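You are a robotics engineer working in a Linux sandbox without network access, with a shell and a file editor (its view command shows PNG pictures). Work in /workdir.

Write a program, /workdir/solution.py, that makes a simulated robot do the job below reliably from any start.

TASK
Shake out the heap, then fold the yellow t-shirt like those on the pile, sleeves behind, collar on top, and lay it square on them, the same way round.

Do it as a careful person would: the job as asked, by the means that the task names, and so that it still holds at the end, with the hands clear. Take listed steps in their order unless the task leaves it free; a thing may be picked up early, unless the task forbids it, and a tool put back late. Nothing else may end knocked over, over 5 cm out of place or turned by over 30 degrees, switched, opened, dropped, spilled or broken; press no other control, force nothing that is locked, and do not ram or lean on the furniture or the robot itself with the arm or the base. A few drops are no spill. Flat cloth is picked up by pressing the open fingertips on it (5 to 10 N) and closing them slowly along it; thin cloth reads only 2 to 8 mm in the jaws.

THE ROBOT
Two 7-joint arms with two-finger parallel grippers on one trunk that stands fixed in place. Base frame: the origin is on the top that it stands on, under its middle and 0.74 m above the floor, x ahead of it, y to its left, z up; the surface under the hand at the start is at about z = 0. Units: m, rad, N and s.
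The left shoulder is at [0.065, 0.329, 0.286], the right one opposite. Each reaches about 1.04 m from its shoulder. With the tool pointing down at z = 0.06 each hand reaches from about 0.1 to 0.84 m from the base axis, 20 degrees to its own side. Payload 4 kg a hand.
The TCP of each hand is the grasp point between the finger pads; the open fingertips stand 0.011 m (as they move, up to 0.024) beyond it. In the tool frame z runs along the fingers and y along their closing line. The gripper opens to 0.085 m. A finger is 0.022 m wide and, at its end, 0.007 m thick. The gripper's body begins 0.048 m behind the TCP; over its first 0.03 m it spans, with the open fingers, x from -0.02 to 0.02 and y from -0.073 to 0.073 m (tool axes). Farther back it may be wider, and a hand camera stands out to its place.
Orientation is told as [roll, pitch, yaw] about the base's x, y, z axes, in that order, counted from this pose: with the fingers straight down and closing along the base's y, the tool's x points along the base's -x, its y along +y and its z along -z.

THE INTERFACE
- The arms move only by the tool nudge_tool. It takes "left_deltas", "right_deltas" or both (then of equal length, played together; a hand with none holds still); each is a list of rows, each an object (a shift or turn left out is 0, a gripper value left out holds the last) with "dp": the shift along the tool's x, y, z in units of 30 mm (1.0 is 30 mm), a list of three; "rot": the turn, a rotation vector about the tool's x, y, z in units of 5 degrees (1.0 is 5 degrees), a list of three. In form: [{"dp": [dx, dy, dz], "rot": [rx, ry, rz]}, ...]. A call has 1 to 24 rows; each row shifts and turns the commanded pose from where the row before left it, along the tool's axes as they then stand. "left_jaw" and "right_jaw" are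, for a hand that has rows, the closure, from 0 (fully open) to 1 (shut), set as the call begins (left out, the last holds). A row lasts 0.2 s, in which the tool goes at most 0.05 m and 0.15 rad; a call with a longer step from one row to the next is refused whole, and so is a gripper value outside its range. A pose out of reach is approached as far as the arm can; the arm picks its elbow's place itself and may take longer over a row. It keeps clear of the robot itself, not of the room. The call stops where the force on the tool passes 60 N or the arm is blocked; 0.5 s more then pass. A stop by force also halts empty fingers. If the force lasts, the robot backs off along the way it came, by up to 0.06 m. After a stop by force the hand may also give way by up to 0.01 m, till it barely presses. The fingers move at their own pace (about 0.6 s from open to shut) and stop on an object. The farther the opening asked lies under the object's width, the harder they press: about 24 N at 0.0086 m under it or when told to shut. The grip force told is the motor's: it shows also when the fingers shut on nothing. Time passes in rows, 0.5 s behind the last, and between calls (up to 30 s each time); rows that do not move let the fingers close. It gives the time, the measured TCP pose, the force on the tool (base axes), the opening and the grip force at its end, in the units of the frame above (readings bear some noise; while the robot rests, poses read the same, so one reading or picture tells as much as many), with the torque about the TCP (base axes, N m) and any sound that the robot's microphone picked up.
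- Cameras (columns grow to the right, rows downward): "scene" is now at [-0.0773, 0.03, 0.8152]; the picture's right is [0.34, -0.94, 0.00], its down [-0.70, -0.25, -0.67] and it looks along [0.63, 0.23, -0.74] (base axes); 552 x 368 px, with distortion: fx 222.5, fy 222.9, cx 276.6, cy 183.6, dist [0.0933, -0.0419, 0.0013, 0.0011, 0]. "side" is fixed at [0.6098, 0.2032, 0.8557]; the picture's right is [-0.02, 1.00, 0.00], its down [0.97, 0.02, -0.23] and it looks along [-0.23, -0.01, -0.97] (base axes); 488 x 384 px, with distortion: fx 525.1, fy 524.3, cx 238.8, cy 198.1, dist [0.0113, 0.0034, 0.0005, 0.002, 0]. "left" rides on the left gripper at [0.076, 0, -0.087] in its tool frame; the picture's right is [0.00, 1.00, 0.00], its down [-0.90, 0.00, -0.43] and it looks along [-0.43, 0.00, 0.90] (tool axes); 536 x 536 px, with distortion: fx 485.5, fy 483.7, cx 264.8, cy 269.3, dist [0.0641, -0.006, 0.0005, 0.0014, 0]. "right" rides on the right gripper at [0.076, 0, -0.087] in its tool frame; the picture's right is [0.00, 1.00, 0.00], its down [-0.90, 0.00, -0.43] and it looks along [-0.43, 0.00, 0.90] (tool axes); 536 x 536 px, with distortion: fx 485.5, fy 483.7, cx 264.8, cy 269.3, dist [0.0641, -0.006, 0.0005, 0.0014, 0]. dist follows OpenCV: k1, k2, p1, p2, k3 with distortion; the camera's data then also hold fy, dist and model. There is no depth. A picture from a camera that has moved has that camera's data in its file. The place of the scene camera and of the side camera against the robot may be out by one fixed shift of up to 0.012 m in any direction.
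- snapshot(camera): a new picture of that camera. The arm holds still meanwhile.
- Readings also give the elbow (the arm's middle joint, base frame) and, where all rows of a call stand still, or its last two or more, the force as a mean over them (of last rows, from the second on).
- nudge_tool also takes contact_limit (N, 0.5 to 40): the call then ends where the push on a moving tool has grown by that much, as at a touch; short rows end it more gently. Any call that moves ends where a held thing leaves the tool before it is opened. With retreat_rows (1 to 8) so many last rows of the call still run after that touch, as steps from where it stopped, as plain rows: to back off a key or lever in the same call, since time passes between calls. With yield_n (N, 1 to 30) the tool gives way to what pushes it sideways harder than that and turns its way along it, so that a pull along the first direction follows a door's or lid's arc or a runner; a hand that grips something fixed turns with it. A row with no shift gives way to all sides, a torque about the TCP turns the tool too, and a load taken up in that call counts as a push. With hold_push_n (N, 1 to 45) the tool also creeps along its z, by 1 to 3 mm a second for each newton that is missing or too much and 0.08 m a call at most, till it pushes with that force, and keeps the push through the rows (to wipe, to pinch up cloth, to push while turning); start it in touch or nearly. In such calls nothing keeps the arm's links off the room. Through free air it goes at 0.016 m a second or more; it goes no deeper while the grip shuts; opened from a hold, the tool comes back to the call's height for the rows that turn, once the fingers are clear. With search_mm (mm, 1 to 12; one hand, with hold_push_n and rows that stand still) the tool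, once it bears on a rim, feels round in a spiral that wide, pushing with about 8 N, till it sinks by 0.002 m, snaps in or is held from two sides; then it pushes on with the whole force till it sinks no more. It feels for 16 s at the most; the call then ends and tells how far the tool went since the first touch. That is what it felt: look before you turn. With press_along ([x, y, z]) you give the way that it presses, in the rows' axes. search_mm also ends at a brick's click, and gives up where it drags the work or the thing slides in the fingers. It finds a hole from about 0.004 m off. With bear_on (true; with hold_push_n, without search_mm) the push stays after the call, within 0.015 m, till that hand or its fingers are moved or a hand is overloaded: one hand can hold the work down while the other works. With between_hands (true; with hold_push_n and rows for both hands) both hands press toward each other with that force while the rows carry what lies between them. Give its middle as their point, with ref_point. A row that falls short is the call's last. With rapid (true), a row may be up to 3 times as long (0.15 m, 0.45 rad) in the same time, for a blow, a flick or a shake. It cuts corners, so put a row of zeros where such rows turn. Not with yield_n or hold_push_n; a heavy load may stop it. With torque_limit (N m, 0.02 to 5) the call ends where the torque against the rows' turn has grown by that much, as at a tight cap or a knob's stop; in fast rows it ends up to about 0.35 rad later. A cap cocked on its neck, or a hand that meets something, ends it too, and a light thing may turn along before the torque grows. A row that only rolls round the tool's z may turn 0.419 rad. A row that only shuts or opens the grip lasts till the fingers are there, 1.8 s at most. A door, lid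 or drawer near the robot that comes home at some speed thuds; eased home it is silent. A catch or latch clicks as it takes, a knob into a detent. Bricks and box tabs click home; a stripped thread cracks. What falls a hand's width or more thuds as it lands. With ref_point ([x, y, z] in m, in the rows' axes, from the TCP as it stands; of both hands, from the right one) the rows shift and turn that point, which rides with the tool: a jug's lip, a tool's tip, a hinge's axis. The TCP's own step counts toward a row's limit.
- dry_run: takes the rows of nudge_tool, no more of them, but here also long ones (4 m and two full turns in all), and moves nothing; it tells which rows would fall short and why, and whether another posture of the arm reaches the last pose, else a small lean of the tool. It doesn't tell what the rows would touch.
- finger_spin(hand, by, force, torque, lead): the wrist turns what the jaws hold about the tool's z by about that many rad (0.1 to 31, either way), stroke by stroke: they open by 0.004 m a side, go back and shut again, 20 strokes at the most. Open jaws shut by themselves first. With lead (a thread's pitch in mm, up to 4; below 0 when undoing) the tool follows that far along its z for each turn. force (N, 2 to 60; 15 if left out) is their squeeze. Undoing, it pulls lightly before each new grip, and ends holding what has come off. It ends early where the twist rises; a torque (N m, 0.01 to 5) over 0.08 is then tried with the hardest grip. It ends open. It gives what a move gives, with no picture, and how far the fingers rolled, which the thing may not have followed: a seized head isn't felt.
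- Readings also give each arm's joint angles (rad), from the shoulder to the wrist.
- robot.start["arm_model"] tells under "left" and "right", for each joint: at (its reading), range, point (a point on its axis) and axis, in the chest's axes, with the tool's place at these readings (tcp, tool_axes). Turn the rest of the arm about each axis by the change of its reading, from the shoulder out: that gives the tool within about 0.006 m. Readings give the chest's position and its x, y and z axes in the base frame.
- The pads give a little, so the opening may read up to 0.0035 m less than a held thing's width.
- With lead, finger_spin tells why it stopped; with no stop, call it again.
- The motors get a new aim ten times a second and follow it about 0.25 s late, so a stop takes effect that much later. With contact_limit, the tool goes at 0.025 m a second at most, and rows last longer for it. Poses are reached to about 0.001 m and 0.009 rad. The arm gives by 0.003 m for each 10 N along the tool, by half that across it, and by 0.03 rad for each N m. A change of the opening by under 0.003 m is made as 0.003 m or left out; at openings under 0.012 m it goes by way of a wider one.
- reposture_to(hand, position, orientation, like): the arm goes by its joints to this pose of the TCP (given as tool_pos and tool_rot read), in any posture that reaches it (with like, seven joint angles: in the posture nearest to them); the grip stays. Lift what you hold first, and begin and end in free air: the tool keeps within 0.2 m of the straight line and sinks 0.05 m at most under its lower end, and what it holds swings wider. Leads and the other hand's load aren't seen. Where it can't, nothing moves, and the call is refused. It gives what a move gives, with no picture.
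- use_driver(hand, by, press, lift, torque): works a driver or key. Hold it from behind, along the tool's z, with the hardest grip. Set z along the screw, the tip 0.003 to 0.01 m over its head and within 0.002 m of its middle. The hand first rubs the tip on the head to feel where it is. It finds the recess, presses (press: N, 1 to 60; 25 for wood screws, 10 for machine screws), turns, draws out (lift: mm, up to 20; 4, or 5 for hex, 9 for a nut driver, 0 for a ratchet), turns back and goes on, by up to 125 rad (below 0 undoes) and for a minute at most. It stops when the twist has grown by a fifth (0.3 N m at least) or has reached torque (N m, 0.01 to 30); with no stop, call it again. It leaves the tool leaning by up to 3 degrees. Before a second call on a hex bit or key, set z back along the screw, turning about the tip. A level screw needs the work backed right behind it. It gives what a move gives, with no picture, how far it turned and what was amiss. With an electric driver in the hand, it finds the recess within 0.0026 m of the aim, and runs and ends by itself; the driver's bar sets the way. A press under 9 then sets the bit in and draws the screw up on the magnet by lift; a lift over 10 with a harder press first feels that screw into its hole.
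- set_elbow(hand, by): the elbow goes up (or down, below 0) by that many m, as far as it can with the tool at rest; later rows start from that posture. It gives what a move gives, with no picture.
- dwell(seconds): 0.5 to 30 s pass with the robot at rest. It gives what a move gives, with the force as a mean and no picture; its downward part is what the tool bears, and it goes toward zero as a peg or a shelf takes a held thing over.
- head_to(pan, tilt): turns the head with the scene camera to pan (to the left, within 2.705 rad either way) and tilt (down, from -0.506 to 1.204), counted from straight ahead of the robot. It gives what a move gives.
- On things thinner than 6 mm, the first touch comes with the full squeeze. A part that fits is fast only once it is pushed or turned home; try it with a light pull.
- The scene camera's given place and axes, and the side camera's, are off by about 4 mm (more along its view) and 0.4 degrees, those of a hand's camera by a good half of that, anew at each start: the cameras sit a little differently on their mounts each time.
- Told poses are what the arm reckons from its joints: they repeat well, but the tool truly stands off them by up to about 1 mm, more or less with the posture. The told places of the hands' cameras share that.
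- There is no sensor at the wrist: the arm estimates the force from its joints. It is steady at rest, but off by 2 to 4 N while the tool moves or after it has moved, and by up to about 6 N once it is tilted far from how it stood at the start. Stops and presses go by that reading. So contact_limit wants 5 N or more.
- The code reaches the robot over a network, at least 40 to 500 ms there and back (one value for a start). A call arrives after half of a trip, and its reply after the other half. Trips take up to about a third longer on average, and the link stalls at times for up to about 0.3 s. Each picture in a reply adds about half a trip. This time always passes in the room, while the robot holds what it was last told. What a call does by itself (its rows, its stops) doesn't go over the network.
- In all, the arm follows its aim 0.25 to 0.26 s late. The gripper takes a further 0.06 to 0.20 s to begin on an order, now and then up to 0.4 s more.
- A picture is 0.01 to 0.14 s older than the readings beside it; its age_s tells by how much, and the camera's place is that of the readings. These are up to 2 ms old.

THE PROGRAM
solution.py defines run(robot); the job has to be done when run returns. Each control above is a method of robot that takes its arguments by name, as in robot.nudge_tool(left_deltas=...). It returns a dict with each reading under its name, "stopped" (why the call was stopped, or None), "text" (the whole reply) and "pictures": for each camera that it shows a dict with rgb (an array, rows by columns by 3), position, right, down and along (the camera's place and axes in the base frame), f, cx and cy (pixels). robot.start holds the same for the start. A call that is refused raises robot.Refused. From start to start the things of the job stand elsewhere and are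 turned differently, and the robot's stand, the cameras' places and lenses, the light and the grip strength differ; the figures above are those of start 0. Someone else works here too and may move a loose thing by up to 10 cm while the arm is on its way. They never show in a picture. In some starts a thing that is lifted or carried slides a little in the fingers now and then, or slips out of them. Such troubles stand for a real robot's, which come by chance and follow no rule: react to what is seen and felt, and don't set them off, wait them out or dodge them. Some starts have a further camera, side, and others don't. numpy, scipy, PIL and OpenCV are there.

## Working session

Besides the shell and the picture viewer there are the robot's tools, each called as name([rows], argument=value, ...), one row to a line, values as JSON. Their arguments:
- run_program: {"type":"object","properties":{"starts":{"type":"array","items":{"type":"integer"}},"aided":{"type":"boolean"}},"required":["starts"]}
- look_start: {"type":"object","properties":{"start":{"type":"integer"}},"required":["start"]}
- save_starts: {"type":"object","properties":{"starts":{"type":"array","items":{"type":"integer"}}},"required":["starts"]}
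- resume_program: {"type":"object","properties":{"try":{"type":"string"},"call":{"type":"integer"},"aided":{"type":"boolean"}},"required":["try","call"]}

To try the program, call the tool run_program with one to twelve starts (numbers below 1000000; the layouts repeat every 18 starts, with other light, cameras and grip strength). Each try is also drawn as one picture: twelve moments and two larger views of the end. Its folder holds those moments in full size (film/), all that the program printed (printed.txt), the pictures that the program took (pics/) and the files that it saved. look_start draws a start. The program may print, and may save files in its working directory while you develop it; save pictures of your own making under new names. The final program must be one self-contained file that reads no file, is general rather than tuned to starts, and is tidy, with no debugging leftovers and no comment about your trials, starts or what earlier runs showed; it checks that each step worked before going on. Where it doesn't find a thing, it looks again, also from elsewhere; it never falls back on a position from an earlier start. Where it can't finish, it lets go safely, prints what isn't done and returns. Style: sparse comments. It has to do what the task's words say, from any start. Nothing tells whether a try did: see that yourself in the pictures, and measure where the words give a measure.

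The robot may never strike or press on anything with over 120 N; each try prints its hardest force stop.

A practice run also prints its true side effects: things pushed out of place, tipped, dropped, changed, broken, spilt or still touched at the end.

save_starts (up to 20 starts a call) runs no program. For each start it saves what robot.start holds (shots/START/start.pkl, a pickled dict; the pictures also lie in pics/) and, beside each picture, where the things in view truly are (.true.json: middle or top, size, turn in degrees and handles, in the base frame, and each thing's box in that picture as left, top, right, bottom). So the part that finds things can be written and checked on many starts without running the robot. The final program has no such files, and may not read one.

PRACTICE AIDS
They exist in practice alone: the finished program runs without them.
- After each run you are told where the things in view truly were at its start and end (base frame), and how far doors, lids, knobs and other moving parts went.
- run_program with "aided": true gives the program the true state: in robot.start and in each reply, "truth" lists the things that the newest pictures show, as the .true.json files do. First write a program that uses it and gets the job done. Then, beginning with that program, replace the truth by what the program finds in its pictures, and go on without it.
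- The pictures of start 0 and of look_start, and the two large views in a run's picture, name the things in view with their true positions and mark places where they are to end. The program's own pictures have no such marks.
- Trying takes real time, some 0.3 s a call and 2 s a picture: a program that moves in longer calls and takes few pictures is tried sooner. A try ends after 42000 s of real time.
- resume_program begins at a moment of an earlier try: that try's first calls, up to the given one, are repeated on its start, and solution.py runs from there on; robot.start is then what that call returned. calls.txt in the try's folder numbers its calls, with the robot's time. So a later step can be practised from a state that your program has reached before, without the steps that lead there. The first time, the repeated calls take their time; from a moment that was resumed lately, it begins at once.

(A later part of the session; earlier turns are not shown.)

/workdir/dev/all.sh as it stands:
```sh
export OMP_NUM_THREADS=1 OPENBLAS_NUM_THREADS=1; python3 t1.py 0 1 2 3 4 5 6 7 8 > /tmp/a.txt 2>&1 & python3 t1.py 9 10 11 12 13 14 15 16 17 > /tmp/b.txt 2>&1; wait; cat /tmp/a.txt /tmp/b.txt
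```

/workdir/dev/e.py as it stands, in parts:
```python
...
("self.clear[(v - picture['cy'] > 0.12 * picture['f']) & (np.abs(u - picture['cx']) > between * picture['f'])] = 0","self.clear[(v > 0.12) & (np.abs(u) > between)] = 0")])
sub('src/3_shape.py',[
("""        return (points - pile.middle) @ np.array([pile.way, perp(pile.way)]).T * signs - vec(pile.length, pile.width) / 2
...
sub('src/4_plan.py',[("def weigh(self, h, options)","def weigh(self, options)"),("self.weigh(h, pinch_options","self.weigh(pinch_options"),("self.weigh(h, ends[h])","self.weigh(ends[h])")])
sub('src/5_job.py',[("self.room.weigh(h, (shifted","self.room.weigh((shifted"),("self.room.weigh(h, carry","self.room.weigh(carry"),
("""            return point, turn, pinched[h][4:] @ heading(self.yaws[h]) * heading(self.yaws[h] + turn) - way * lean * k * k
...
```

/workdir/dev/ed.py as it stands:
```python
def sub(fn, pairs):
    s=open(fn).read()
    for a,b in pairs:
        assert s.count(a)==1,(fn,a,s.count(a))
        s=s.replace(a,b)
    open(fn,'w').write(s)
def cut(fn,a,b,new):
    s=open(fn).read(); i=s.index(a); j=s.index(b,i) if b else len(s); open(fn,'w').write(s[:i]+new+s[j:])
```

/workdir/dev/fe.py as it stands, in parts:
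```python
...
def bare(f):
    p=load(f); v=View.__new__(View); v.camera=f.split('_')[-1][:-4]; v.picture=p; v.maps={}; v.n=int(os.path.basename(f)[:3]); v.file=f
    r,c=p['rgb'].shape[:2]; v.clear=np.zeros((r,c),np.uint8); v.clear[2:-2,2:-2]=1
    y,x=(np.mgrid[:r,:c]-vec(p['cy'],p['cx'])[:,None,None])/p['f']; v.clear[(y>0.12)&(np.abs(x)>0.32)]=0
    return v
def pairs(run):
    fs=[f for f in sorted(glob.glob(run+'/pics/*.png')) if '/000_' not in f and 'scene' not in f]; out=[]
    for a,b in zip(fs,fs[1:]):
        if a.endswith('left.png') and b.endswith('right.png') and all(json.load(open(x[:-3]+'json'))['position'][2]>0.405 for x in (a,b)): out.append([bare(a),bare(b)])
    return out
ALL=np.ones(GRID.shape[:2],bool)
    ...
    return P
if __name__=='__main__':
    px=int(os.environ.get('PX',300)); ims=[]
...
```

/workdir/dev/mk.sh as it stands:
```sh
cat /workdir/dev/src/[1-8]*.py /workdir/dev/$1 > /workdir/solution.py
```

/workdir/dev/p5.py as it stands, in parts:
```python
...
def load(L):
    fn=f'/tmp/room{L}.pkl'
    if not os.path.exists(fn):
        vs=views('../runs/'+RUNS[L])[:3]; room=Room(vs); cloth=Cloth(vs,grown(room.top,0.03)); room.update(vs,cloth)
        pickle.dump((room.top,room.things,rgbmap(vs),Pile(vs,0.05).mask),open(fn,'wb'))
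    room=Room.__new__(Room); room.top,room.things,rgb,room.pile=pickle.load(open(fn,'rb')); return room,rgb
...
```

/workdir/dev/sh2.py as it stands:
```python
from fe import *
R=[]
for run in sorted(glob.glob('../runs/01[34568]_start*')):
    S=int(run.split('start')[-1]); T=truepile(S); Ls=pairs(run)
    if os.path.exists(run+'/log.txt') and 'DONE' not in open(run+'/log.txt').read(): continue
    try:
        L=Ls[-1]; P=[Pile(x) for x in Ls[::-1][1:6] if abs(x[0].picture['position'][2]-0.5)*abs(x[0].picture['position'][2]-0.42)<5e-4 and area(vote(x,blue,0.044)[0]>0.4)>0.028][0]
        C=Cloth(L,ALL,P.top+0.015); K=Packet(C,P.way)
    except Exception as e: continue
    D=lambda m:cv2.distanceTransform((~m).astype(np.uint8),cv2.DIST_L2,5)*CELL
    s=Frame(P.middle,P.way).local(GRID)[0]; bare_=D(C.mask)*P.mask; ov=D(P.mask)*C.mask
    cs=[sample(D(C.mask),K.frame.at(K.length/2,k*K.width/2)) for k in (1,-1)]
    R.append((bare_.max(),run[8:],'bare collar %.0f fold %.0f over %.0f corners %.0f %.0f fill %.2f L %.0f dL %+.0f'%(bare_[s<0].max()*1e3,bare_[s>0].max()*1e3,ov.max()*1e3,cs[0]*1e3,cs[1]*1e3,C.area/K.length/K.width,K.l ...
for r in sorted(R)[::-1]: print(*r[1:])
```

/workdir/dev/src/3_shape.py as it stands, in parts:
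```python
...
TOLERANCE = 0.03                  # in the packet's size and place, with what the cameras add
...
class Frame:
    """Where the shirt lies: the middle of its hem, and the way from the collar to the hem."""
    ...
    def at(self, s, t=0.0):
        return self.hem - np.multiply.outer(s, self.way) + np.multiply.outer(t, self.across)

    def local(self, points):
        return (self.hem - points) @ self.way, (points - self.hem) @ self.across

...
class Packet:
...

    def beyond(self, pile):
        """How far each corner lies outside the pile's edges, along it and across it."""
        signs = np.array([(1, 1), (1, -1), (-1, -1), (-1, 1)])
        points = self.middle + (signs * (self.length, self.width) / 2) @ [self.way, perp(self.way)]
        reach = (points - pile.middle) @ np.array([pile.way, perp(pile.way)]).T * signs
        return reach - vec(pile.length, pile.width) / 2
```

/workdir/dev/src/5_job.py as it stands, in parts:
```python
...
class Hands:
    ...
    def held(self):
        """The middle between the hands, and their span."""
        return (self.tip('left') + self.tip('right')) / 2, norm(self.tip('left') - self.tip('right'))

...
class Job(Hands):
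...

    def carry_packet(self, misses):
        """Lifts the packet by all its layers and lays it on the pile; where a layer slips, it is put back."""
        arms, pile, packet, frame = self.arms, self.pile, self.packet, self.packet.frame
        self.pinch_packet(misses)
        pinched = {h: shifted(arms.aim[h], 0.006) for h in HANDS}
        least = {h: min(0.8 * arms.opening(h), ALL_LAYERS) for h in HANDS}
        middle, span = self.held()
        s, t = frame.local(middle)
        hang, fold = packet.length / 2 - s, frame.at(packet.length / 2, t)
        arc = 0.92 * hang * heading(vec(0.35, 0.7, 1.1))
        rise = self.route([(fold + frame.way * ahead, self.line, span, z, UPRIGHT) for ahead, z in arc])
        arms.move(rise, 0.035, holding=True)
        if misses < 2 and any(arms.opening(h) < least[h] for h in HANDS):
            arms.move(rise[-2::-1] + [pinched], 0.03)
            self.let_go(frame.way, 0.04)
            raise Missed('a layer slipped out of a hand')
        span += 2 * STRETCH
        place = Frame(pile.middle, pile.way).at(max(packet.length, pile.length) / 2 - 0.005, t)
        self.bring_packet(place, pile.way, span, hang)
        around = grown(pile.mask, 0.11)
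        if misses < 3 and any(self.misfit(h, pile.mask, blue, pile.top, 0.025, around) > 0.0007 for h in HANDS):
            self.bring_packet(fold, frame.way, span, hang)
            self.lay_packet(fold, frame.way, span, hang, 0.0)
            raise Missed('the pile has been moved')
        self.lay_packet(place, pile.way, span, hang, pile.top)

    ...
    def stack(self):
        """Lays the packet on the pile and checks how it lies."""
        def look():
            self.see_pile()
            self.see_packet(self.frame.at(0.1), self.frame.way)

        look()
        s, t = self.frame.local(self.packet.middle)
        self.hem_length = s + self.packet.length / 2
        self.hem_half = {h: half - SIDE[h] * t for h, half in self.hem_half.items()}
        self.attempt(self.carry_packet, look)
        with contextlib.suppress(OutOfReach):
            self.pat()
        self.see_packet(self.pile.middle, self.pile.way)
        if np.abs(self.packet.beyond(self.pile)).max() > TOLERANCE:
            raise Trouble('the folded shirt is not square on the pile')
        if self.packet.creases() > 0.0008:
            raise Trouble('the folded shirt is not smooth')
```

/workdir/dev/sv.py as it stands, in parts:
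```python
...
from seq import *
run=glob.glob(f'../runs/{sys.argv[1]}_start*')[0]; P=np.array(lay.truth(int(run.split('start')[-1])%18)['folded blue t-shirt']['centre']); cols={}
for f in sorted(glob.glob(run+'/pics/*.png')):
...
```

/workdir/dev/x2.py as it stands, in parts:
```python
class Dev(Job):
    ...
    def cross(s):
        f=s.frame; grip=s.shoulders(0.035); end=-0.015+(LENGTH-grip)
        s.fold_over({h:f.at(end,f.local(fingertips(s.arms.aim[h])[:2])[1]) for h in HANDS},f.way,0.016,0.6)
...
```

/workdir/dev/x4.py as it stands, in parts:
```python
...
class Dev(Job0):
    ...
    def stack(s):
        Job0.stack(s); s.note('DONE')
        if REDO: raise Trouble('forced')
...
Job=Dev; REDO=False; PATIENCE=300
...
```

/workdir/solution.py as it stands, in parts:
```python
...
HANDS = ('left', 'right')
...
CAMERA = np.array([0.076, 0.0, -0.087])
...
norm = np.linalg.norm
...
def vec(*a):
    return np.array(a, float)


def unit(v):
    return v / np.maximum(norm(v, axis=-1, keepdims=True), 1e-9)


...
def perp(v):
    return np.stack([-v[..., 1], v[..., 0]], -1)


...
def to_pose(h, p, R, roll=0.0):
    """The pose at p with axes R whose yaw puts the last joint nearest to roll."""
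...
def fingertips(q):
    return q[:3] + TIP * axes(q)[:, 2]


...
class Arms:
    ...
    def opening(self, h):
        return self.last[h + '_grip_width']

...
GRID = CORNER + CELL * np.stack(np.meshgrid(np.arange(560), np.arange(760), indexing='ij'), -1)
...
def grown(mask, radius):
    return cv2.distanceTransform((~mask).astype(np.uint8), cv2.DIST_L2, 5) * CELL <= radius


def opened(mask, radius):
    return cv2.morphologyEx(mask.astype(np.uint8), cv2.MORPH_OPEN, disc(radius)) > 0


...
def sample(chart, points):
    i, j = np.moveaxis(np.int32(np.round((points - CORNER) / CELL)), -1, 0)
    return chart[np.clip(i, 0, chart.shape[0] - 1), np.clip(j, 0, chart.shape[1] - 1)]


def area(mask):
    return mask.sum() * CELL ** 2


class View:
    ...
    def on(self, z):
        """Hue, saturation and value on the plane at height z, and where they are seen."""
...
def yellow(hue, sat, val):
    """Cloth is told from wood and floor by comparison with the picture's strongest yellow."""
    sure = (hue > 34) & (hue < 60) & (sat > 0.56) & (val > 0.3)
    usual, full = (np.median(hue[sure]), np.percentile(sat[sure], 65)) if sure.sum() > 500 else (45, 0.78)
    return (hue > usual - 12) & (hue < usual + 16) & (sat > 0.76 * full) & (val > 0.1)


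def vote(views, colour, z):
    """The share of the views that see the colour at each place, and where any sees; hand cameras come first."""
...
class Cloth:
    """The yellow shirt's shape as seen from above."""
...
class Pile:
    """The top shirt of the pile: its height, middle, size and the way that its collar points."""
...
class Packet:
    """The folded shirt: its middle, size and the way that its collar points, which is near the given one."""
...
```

```bash
cd /workdir/dev; (python3 sh2.py | head -30) ; ls x*.py; cat x4.py; cat t1.py | head -80
```

```text
014_start314 bare collar 37 fold 12 over 17 corners 3 14 fill 0.88 L 204 dL -19
018_start362 bare collar 33 fold 4 over 19 corners 11 8 fill 0.90 L 204 dL -20
014_start309 bare collar 2 fold 28 over 16 corners 13 14 fill 0.88 L 208 dL -8
014_start307 bare collar 28 fold 10 over 20 corners 11 11 fill 0.87 L 212 dL -5
015_start335 bare collar 4 fold 26 over 22 corners 6 6 fill 0.90 L 212 dL -6
018_start372 bare collar 14 fold 25 over 16 corners 12 14 fill 0.87 L 206 dL -14
013_start302 bare collar 7 fold 24 over 16 corners 13 10 fill 0.91 L 202 dL -13
013_start288 bare collar 17 fold 23 over 20 corners 8 7 fill 0.90 L 205 dL -15
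013_start278 bare collar 22 fold 19 over 16 corners 31 24 fill 0.86 L 233 dL +14
016_start343 bare collar 22 fold 3 over 16 corners 13 8 fill 0.88 L 219 dL -1
016_start356 bare collar 13 fold 20 over 16 corners 10 6 fill 0.88 L 202 dL -19
018_start361 bare collar 20 fold 0 over 18 corners 18 8 fill 0.87 L 230 dL +13
016_start352 bare collar 13 fold 20 over 15 corners 10 9 fill 0.89 L 212 dL -6
015_start337 bare collar 20 fold 7 over 19 corners 10 12 fill 0.91 L 217 dL -3
015_start328 bare collar 19 fold 13 over 24 corners 10 29 fill 0.90 L 214 dL -2
014_start310 bare collar 4 fold 18 over 26 corners 9 10 fill 0.92 L 214 dL -1
015_start336 bare collar 2 fold 17 over 13 corners 17 10 fill 0.88 L 220 dL +5
016_start347 bare collar 16 fold 6 over 17 corners 11 13 fill 0.91 L 208 dL -6
018_start365 bare collar 16 fold 6 over 18 corners 14 8 fill 0.90 L 222 dL +1
018_start364 bare collar 16 fold 8 over 13 corners 14 14 fill 0.90 L 217 dL -0
016_start349 bare collar 16 fold 6 over 8 corners 8 10 fill 0.90 L 213 dL -0
014_start308 bare collar 16 fold 2 over 19 corners 10 6 fill 0.91 L 219 dL -4
015_start330 bare collar 3 fold 16 over 14 corners 12 10 fill 0.91 L 212 dL -3
013_start274 bare collar 14 fold 16 over 30 corners 26 14 fill 0.86 L 234 dL +16
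016_start344 bare collar 15 fold 0 over 27 corners 7 10 fill 0.91 L 220 dL -2
018_start366 bare collar 10 fold 14 over 21 corners 20 35 fill 0.84 L 227 dL +9
016_start358 bare collar 14 fold 11 over 22 corners 12 14 fill 0.89 L 216 dL -1
016_start342 bare collar 14 fold 0 over 24 corners 18 7 fill 0.87 L 220 dL +6
015_start339 bare collar 4 fold 14 over 15 corners 13 8 fill 0.93 L 214 dL -2
014_start313 bare collar 14 fold 2 over 12 corners 15 11 fill 0.90 L 222 dL +6
x1.py
x2.py
x3.py
x4.py
x5.py
x6.py


def fr(f): return '%s %.1f'%(f.hem.round(3),math.degrees(bearing(f.way)))
Job0,run0=Job,run
class Dev(Job0):
    def note(s,*a): s.robot.note(*a)
    def lay(s,grips,gap,hover,lay,frame,line):
        s.note('lay span %.2f to'%lay.span,fr(frame)); Job0.lay(s,grips,gap,hover,lay,frame,line)
    def see_cloth(s,*a,**k):
        Job0.see_cloth(s,*a,**k); C=s.cloth
        if not s.__dict__.get('flat'):
            hem,score=find_hem(C,s.frame); s.note('cloth area %.3f motif %.0f whole %s hem %.2f'%(C.area,C.motif*1e4,C.whole,score),*((fr(hem.fitted(C)),lies_flat(C,hem.fitted(C))) if hem else ()))
    def spread(s):
        s.flat=False; Job0.spread(s); s.flat=True
    def refit(s):
        Job0.refit(s); f=s.frame; S=np.arange(0.02,0.41,0.04)
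        s.note('frame',fr(f),'sides',*[(f.side(s.cloth,k,S)*1000).round().astype(int) for k in (1,-1)],'ends',*(f.ends(s.cloth,np.linspace(-.066,.066,3))*1000).round().astype(int))
    def see_pile(s):
        Job0.see_pile(s); P=s.pile; s.note('pile',P.middle.round(4),'%.1f top %.3f size %.3f %.3f'%(math.degrees(bearing(P.way)),P.top,P.length,P.width))
    def see_packet(s,*a):
        try: Job0.see_packet(s,*a)
        finally:
            P=s.packet
            if P: s.note('packet',P.middle.round(4),'%.1f size %.3f %.3f fill %.2f motif %.0f'%(math.degrees(bearing(P.way)),P.length,P.width,s.cloth.area/P.length/P.width,s.cloth.motif*1e4),'crease %.1f'%(P.creases()*1e4),'beyond',(P.beyond(s.pile)*1000).round().astype(int).tolist() if norm(P.middle-s.pile.middle)<0.1 else '')
    def pinch(s,*a,**k):
        try: Job0.pinch(s,*a,**k)
        except Missed as e: s.note('missed',e); raise
    def misfit(s,*a):
        r=Job0.misfit(s,*a)
        if r>0.0003: s.note('misfit',a[0],'%.0f'%(r*1e4))
        return r
    def attempt(s,step,again):
        def logged(n):
            try: return step(n)
            except Missed as e: s.note('attempt missed',e); raise
        return Job0.attempt(s,logged,again)
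    def put_down(s):
        import sys; s.note('TROUBLE',repr(sys.exc_info()[1])); s.view('scene'); Job0.put_down(s)
        if s.__dict__.get('again'): raise StopIteration
        s.again=True
    def fold(s):
        if s.__dict__.get('again'): s.note('FLAT AGAIN'); raise StopIteration
        Job0.fold(s)
    def stack(s):
        Job0.stack(s); s.note('DONE')
        if REDO: raise Trouble('forced')
    def fold_in(s,side,at):
        s.note('fold_in',side,'%.3f'%at); Job0.fold_in(s,side,at)
Job=Dev; REDO=False; PATIENCE=300
def run(robot):
    try: run0(Logged(robot))
    except StopIteration: pass
import sys,os,time; sys.path.insert(0,'/workdir'); sys.path.insert(0,'/workdir/dev')
import importlib, fake, world
for S in map(int,sys.argv[1:]):
    d=f'/tmp/f_start{S}'; os.makedirs(d,exist_ok=True); os.chdir(d); t0=time.time()
    import solution as m; importlib.reload(m)
    W=world.World(S,m); world.hook(m,W); f=fake.Fake(S,m,W)
    m.run(f); print(S,'layout',S%18,'sim %.0f s, cpu %.0f s'%(f.t,time.time()-t0),'unwinds',os.popen('grep -c look/unwind log.txt; grep -c pinch/unwind log.txt; grep -c raise_elbows log.txt; grep -c -E "DONE|AGAIN" log.txt').read().split(),('\n'+os.popen('grep -E "WARN|REFUSED|TROUBLE|missed" log.txt | grep -v forced | cut -c1-150').read()).rstrip())
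```

```bash
cd /workdir/dev; cat > e_new.py <<'EOF'
from ed import *
sub('src/5_job.py', [
('''    def carry_packet(self, misses):
''','''    def hem_dropped(self, h):
        """Whether the hand's camera shows cloth ahead of the lifted collar end, where only a fallen hem can be."""
        frame, z = Frame(self.held()[0], perp(self.line)), fingertips(self.arms.aim[h])[2]
        view = self.view(h)
        hue, sat, val, _ = view.on(z - 0.1)
        camera = vec(*view.picture['position'])
        collar = 0.022 + (0.022 - frame.local(camera[:2])[0]) * 0.1 / (camera[2] - z)
        s, t = frame.local(GRID)
        ahead = (s > max(collar, 0.03) + 0.015) & (s < 0.16) & (np.abs(t) < 0.13)
        return area(ahead & opened(yellow(hue, sat, val) & (sat > 0.6), 0.004)) > 0.0013

    def carry_packet(self, misses):
'''),
('''        if misses < 2 and any(arms.opening(h) < least[h] for h in HANDS):
''','''        if misses < 2 and any(arms.opening(h) < least[h] or self.hem_dropped(h) for h in HANDS):
'''),
('''        if np.abs(self.packet.beyond(self.pile)).max() > TOLERANCE:
''','''        if np.abs(self.packet.beyond(self.pile)).max() > TOLERANCE or not self.packet.fills(self.pile):
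'''),
])
sub('src/3_shape.py', [
('''    def beyond(self, pile):
''','''    def fills(self, pile):
        """Whether the cloth reaches into both corners of its fold and leaves no strip of the pile bare."""
        near = grown(self.cloth.mask, 0.027)
        return sample(near, self.frame.at(self.length / 2, vec(-0.5, 0.5) * self.width)).all() and near[pile.mask].all()

    def beyond(self, pile):
'''),
])
EOF
python3 e_new.py; awk 'length>120' src/[1-7]*.py; cat src/[1-7]*.py > ../solution.py; cat world.py | head -120; cat fake.py | head -60; head -20 vl.py
```

```text
# scripted paper world: the outline follows what the job means to do
import numpy as np,cv2,math,pickle,lay,json
class World:
    def __init__(s,S,m):
        s.motif=False; s.m=m; T=lay.truth(S%18); s.T=T; st=pickle.load(open(f'/workdir/shots/{S%18}/start.pkl','rb'))
        vs=[m.View(c,p,st) for c,p in st['pictures'].items()]; s.table=m.outline(m.find_table(vs))[::5]
        b=T['folded blue t-shirt']; s.pc=np.array(b['centre'][:2]); s.pu=m.heading(math.radians(b['yaw']+90))
        tw=T['purple towel']['centre'][:2] if 'purple towel' in T else {2:(0.82,-0.25),16:(0.598,0.273)}[S%18]
        s.towel=np.array(tw)+np.array([[1,1],[1,-1],[-1,-1],[-1,1]])*[0.1,0.115]
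        y=T['yellow t-shirt']; c=np.array(y['own_corners'])[2:,:2]; a=m.unit(c[1]-c[0]); n=m.perp(a); mid=c.mean(0); n=n*np.sign(n@(np.array(y['neck'][:2])-mid))
        s.cloth=mid+np.array([(-.122,0),(-.07,.08),(.05,.09),(.122,0),(.06,-.08),(-.05,-.07)])@np.array([a,n]); s.z=0.002
    def shape(s,frame,left,right=None):
        right=right or left; s.cloth=frame.at(*np.array(left+[(a,-b) for a,b in right[::-1]]).T)
    def jaw(s,f,h,w): return max(w,0.008 if s.motif else 0.003)
    def step(s,f): pass
    def render(s,p):
        m=s.m; im=np.zeros_like(p['rgb']); im[:]=(90,55,35)
        def fill(P,z,col):
            P=np.concatenate([np.linspace(a,b,12) for a,b in zip(P,np.roll(P,-1,0))]); X=np.c_[P,0*P[:,0]+z]
            q=dict(p); d=X-q['position']; dep=np.maximum(d@q['along'],0.05); x=d@q['right']/dep; y=d@q['down']/dep
            k=1+q['dist'][0]*np.minimum(x*x+y*y,1)+q['dist'][1]*np.minimum(x*x+y*y,1)**2
            cv2.fillPoly(im,[np.int32(np.c_[x*k*q['f']+q['cx'],y*k*q['fy']+q['cy']]*16)],col,shift=4)
        R=np.array([s.pu,m.perp(s.pu)]); sq=np.array([[1,1],[1,-1],[-1,-1],[-1,1]])
        fill(s.table,0,(130,190,150)); fill(s.towel,0.01,(110,50,120)); fill(s.pc+(sq*[.135,.11])@R,0.01,(220,190,140))
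        fill(s.pc+np.array([(.1,.09),(.109,.05),(.095,0),(.109,-.05),(.1,-.09),(-.109,-.09),(-.109,.09)])@R,0.044,(70,120,180))
        fill(s.cloth,s.z,(220,175,40))
        if s.motif: fill(s.cloth.mean(0)+sq*0.03,s.z,(200,50,30))
        return im
FLAT=[(0,.158),(.26,.166),(.27,.205),(.366,.21),(.394,.137),(.426,.064),(.436,.054),(.421,0.001)]
STRIP=[(0,.094),(.412,.094),(.426,.064),(.436,.054),(.421,0.001)]
def hook(m,W):
    J=m.Dev if hasattr(m,'Dev') else m.Job; W.done=set()
    lay0,fold0,go0=J.lay,J.fold_over,J.let_go
    def lay_(s,grips,gap,hover,lay,frame,line):
        W.next=(lay,frame); lay0(s,grips,gap,hover,lay,frame,line)
    def fold_(s,ends,way,*a,**k):
        fold0(s,ends,way,*a,**k)
        if abs(way@W.f.way)>0.8: W.motif=True; W.shape(W.f,[(-.002,.001),(-.015,.054),(0,.094),(.205,.094)])
        else:
            k=-np.sign(way@W.f.across); W.n=getattr(W,'n',0)+len(ends)
            if W.n%2==0: W.done.add(k); W.shape(W.f,*[STRIP if k in W.done else FLAT for k in (1,-1)])
            else:
                part=[(0,.158),(.1,.14),(.3,.094)]+STRIP[1:] if W.f.local(list(ends.values())[0][:2])[0]>0.2 else [(0,.094)]+FLAT[1:]
                W.shape(W.f,*[part if j==k else STRIP if j in W.done else FLAT for j in (1,-1)])
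    def go_(s,away,*a,**k):
        tips=[m.fingertips(s.arms.aim[h]) for h in s.yaws]; go0(s,away,*a,**k)
        if getattr(W,'next',None):
            lay,W.f=W.next; W.next=None; W.z=0.002; W.motif=False; W.done=set()
            W.shape(W.f,[(0,.158),(.2,.165),(.28,.21),(.32,.2)] if lay.hang<0.35 else FLAT if lay.span>0.2 else [(0,.15),(.3,.16),(.39,.13),(.42,.06)])
        elif tips[0][2]>0.045: W.shape(m.Frame(W.pc+W.pu*0.096,W.pu),[(-.002,.001),(-.015,.054),(0,.094),(.205,.094)]); W.z=0.055
    J.lay,J.fold_over,J.let_go=lay_,fold_,go_
# joint-level stand-in for catching programming errors before a real try
import pickle,json,numpy as np,math,os,sys
from scipy.spatial.transform import Rotation as Rot
from kin import Arm
import lay
DOWN=np.diag([-1.,1,-1]); H=('left','right')
class Refused(Exception): pass
class Fake:
    Refused=Refused
    def __init__(s,S,mod,world=None):
        s.start=pickle.load(open(f'/workdir/shots/{S%18}/start.pkl','rb')); s.m=mod
        s.start['truth']=list(lay.truth(S%18).values())
        s.arm={h:Arm(s.start['arm_model'][h],np.array(s.start['chest position'])) for h in H}
        s.q={h:np.array(s.start[h+'_joint angles']) for h in H}; s.w={h:0.085 for h in H}; s.F={h:0 for h in H}
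        s.aim={h:s.arm[h].fk(s.q[h])[:2] for h in H}; s.t=0; s.world=world
    def ik(s,h,q,p,R,like=None,n=25):
        a=s.arm[h]; q=q.copy()
        for i in range(n):
            t,S,P,A=a.fk(q); e=np.r_[p-t,Rot.from_matrix(R@S.T).as_rotvec()*0.3]
            if np.abs(e).max()<2e-4 and (like is None or i>n-10): break
            J=np.r_[np.cross(A,t-P).T,A.T*0.3]
            free=np.ones(7)
            for _ in range(2):
                Jf=J*free; G=Jf.T@np.linalg.inv(Jf@Jf.T+1e-4*np.eye(6)); d=G@e
                if like is not None and i<n-15: d+=(np.eye(7)-G@Jf)@(like-q)*0.5*free
                d*=min(1,0.25/np.abs(d).max())
                hit=(q+d<a.rng[:,0])|(q+d>a.rng[:,1])
                if not hit.any(): break
                free[hit]=0
            q=np.clip(q+d,a.rng[:,0],a.rng[:,1])
        t,S,_,_=a.fk(q)
        return q,np.linalg.norm(p-t),Rot.from_matrix(R@S.T).magnitude()
    def state(s,text='',stopped=None):
        st=dict(s.start,text=text,stopped=stopped,time=s.t); st.pop('pictures')
        for h in H:
            t,R,P,_=s.arm[h].fk(s.q[h])
            st[h+'_tool_pos']=t.round(4).tolist(); st[h+'_tool_rot']=Rot.from_matrix(R@DOWN).as_euler('xyz').round(4).tolist()
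            st[h+'_joint angles']=s.q[h].tolist(); st[h+'_elbow']=P[3].tolist(); st[h+'_grip_width']=s.w[h]; st[h+'_force']=[0,0,s.F[h]]
        return st
    def tip(s,h):
        t,R,_,_=s.arm[h].fk(s.q[h]); return t+0.0237*R[:,2]
    def nudge_tool(s,**kw):
        m=s.m; text=''; lim=3 if kw.get('rapid') else 1
        hands=[h for h in H if kw.get(h+'_deltas')]; n=len(kw[hands[0]+'_deltas']); assert 1<=n<=24 and all(len(kw[h+'_deltas'])==n for h in hands)
        for h in hands:
            s.F[h]=7 if 'hold_push_n' in kw else 0
            if h+'_jaw' in kw:
                assert 0<=kw[h+'_jaw']<=1; w=0.085*(1-kw[h+'_jaw'])
                if s.world: w=s.world.jaw(s,h,w)
                s.w[h]=w
        worst=1
        for i in range(n):
            short=False
            for h in hands:
                r=kw[h+'_deltas'][i]; p,R=s.aim[h]
                d=np.array(r.get('dp',[0,0,0]))*.03;w=np.radians(np.array(r.get('rot',[0,0,0]))*5)
                assert np.linalg.norm(d)<=.05*lim and np.linalg.norm(w)<=.15*lim,(d,w)
                s.aim[h]=p+R@d,R@Rot.from_rotvec(w).as_matrix()
                s.q[h],ep,er=s.ik(h,s.q[h],*s.aim[h])
                if ep>0.006 or er>0.05: short=True; text+=f'\nWARN {h} hand out of reach row {i+1} {ep:.3f} {er:.2f}'
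# load the views of a run with the readings from its log
import sys,glob,re,json,os
sys.path.insert(0,'/workdir/dev')
exec(''.join(open(f).read() for f in sorted(glob.glob('/workdir/dev/src/[1-7]*.py'))))
from ld import load
import lay
def views(run):
    pics=sorted(f for f in glob.glob(run+'/pics/*.png') if not os.path.basename(f).startswith('000_')); out=[]; rd={}; k=0; tag=''
    for line in open(run+'/log.txt'):
        m=re.match(r'\s+([lr]) (\[.*?\]) (\[.*?\])',line)
        if m:
            h={'l':'left','r':'right'}[m[1]]; q=np.r_[json.loads(m[2]),np.radians(json.loads(m[3]))]; R=axes(q)
            rd=dict(rd); rd[h+'_tool_pos']=q[:3]; rd[h+'_tool_rot']=Rotation.from_matrix(R@DOWN).as_euler('xyz'); rd[h+'_elbow']=posture(h,q,R)[0]
        m=re.match(r'(\d+) snap (\w+)',line)
        if m and k<len(pics):
            v=View(m[2],load(pics[k]),rd); v.n=int(m[1]); v.file=pics[k]; v.tag=tag; out.append(v); k+=1
        m=re.match(r'\d+ \[.*?\] \w+ (\S*)',line)
        if m: tag=m[1]
    return out
def rgbmap(vs,z=0.003):
```

```bash
cd /workdir/dev; cat > chk.py <<'EOF'
from fe import *
import types
def hang(run):
    fs=[f for f in sorted(glob.glob(run+'/pics/*.png')) if '/000_' not in f and 'scene' not in f]; out=[]
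    for a,b in zip(fs,fs[1:]):
        if not(a.endswith('left.png') and b.endswith('right.png')): continue
        js=[json.load(open(x[:-3]+'json')) for x in (a,b)]; qs=[]
        for h,j in zip(HANDS,js):
            r,d,al=(np.array(j[k]) for k in ('right','down','along')); x=unit(-0.903*d-0.43*al); z=unit(-0.43*d+0.903*al)
            R=np.stack([x,np.cross(z,x),z],-1); qs.append(to_pose(h,np.array(j['position'])-R@CAMERA,R))
        tips=[fingertips(q) for q in qs]
        if all(0.125<t[2]<0.28 for t in tips) and 0.1<norm(tips[0]-tips[1])<0.18: out.append((a,b,qs,tips))
    return out
if __name__=='__main__':
  for run in sorted(glob.glob(f'../runs/{sys.argv[1]}_start*')):
    S=int(run.split('start')[-1]); Ls=pairs(run); res=[]
    for a,b,qs,tips in hang(run):
        J=Job.__new__(Job); J.arms=types.SimpleNamespace(aim=dict(zip(HANDS,qs))); J.line=unit((tips[0]-tips[1])[:2]); J.view=lambda h:bare({'left':a,'right':b}[h])
        area0=area; got=[]
        import vl
        def spy(m): got.append(round(area0(m)*1e4,1)); return area0(m)
        vl.area=spy; r=[bool(J.hem_dropped(h)) for h in HANDS]; vl.area=area0
        res.append((os.path.basename(a)[:3],'z%.2f'%tips[0][2],*[float(g) for g in got],'DROP' if any(r) else ''))
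    try:
        L=Ls[-1]; P=[Pile(x) for x in Ls[::-1][1:6] if abs(x[0].picture['position'][2]-0.5)*abs(x[0].picture['position'][2]-0.42)<5e-4 and area(vote(x,blue,0.044)[0]>0.4)>0.028][0]
        K=Packet(Cloth(L,ALL,P.top+0.015),P.way); f=K.fills(P)
    except Exception as e: f=repr(e)
    print(S,'fills',f,res)
EOF
python3 chk.py 018; sh mk.sh x4.py; time sh all.sh | cut -c1-160; cat src/[1-7]*.py > ../solution.py; md5sum ../solution.py
```

```text
360 fills True [('138', 'z0.25', 0.0, 0.0, '')]
361 fills True [('134', 'z0.25', 0.0, 0.0, '')]
362 fills False [('134', 'z0.23', 0.0, 0.0, '')]
364 fills True [('135', 'z0.24', 0.0, 0.0, '')]
365 fills True [('151', 'z0.24', 0.0, 0.0, '')]
366 fills False [('133', 'z0.24', 25.6, 35.9, 'DROP')]
370 fills True [('131', 'z0.24', 0.1, 0.0, '')]
371 fills True [('135', 'z0.24', 0.0, 0.0, '')]
372 fills True [('165', 'z0.25', 0.0, 0.0, '')]
373 fills True [('134', 'z0.25', 0.0, 0.0, '')]
374 fills True [('144', 'z0.13', 0.0, 0.0, ''), ('246', 'z0.14', 125.3, 135.2, 'DROP'), ('368', 'z0.24', 0.0, 0.0, '')]
375 fills True [('135', 'z0.24', 2.2, 0.0, '')]
0 layout 0 sim 211 s, cpu 17 s unwinds ['9', '0', '0', '1'] 
# attempt missed a layer slipped out of a hand
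# attempt missed a layer slipped out of a hand
1 layout 1 sim 205 s, cpu 26 s unwinds ['8', '0', '0', '1'] 
32 [47.6|13] nudge spread/spread/lay_from_hem/lay/lay 24  WARN clearance 0.011
# attempt missed a layer slipped out of a hand
# attempt missed a layer slipped out of a hand
2 layout 2 sim 213 s, cpu 24 s unwinds ['11', '0', '0', '1'] 
# attempt missed a layer slipped out of a hand
# attempt missed a layer slipped out of a hand
151 [208.8|23] nudge stack/stack/see_packet/see_packet/see_cloth/see_cloth/look/travel 10  WARN clearance 0.003
3 layout 3 sim 234 s, cpu 19 s unwinds ['13', '0', '3', '1'] 
# attempt missed a layer slipped out of a hand
# attempt missed a layer slipped out of a hand
4 layout 4 sim 216 s, cpu 18 s unwinds ['10', '0', '2', '1'] 
# attempt missed a layer slipped out of a hand
# attempt missed a layer slipped out of a hand
5 layout 5 sim 237 s, cpu 18 s unwinds ['16', '0', '3', '1'] 
# attempt missed a layer slipped out of a hand
# attempt missed a layer slipped out of a hand
6 layout 6 sim 218 s, cpu 19 s unwinds ['10', '0', '2', '1'] 
# attempt missed a layer slipped out of a hand
# attempt missed a layer slipped out of a hand
7 layout 7 sim 221 s, cpu 19 s unwinds ['11', '0', '2', '1'] 
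# attempt missed a layer slipped out of a hand
# attempt missed a layer slipped out of a hand
8 layout 8 sim 229 s, cpu 25 s unwinds ['14', '0', '1', '1'] 
85 [124.9|17] nudge fold/fold/attempt/attempt/logged/<lambda>/fold_across/pinch/pinch 5  WARN clearance 0.009
86 [126.4|17] nudge fold/fold/attempt/attempt/logged/<lambda>/fold_across/pinch/pinch 4  WARN clearance 0.008
# attempt missed a layer slipped out of a hand
# attempt missed a layer slipped out of a hand
9 layout 9 sim 202 s, cpu 30 s unwinds ['6', '0', '0', '1'] 
# attempt missed a layer slipped out of a hand
# attempt missed a layer slipped out of a hand
10 layout 10 sim 210 s, cpu 17 s unwinds ['6', '0', '3', '1'] 
# attempt missed a layer slipped out of a hand
# attempt missed a layer slipped out of a hand
11 layout 11 sim 216 s, cpu 17 s unwinds ['8', '0', '3', '1'] 
# attempt missed a layer slipped out of a hand
# attempt missed a layer slipped out of a hand
12 layout 12 sim 213 s, cpu 15 s unwinds ['11', '0', '2', '1'] 
# attempt missed a layer slipped out of a hand
# attempt missed a layer slipped out of a hand
13 layout 13 sim 213 s, cpu 18 s unwinds ['10', '0', '2', '1'] 
# attempt missed a layer slipped out of a hand
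# attempt missed a layer slipped out of a hand
14 layout 14 sim 222 s, cpu 20 s unwinds ['12', '0', '1', '1'] 
20 [30.7|5] nudge spread/spread/shake_out/lay_out/lay/lay 19  WARN clearance 0.001
# attempt missed a layer slipped out of a hand
# attempt missed a layer slipped out of a hand
15 layout 15 sim 202 s, cpu 18 s unwinds ['7', '0', '1', '1'] 
# attempt missed a layer slipped out of a hand
# attempt missed a layer slipped out of a hand
16 layout 16 sim 235 s, cpu 22 s unwinds ['13', '0', '5', '1'] 
21 [34.0|5] nudge spread/spread/shake_out/lay_out/lay/lay/let_go 8  WARN clearance 0.003
# attempt missed a layer slipped out of a hand
# attempt missed a layer slipped out of a hand
17 layout 17 sim 235 s, cpu 19 s unwinds ['15', '0', '3', '1'] 
86 [132.0|10] nudge fold/fold/attempt/attempt/logged/<lambda>/fold_across/pinch/pinch/travel 6  WARN clearance 0.011
90 [135.2|11] nudge fold/fold/attempt/attempt/logged/<lambda>/fold_across/pinch/pinch 5  WARN clearance 0.010
91 [136.7|11] nudge fold/fold/attempt/attempt/logged/<lambda>/fold_across/pinch/pinch 4  WARN clearance 0.010
# attempt missed a layer slipped out of a hand
# attempt missed a layer slipped out of a hand
587b27501e4ba9ce8069a4b848143e8c  ../solution.py
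real	3m5.533s
user	5m15.225s
sys	0m43.307s
```

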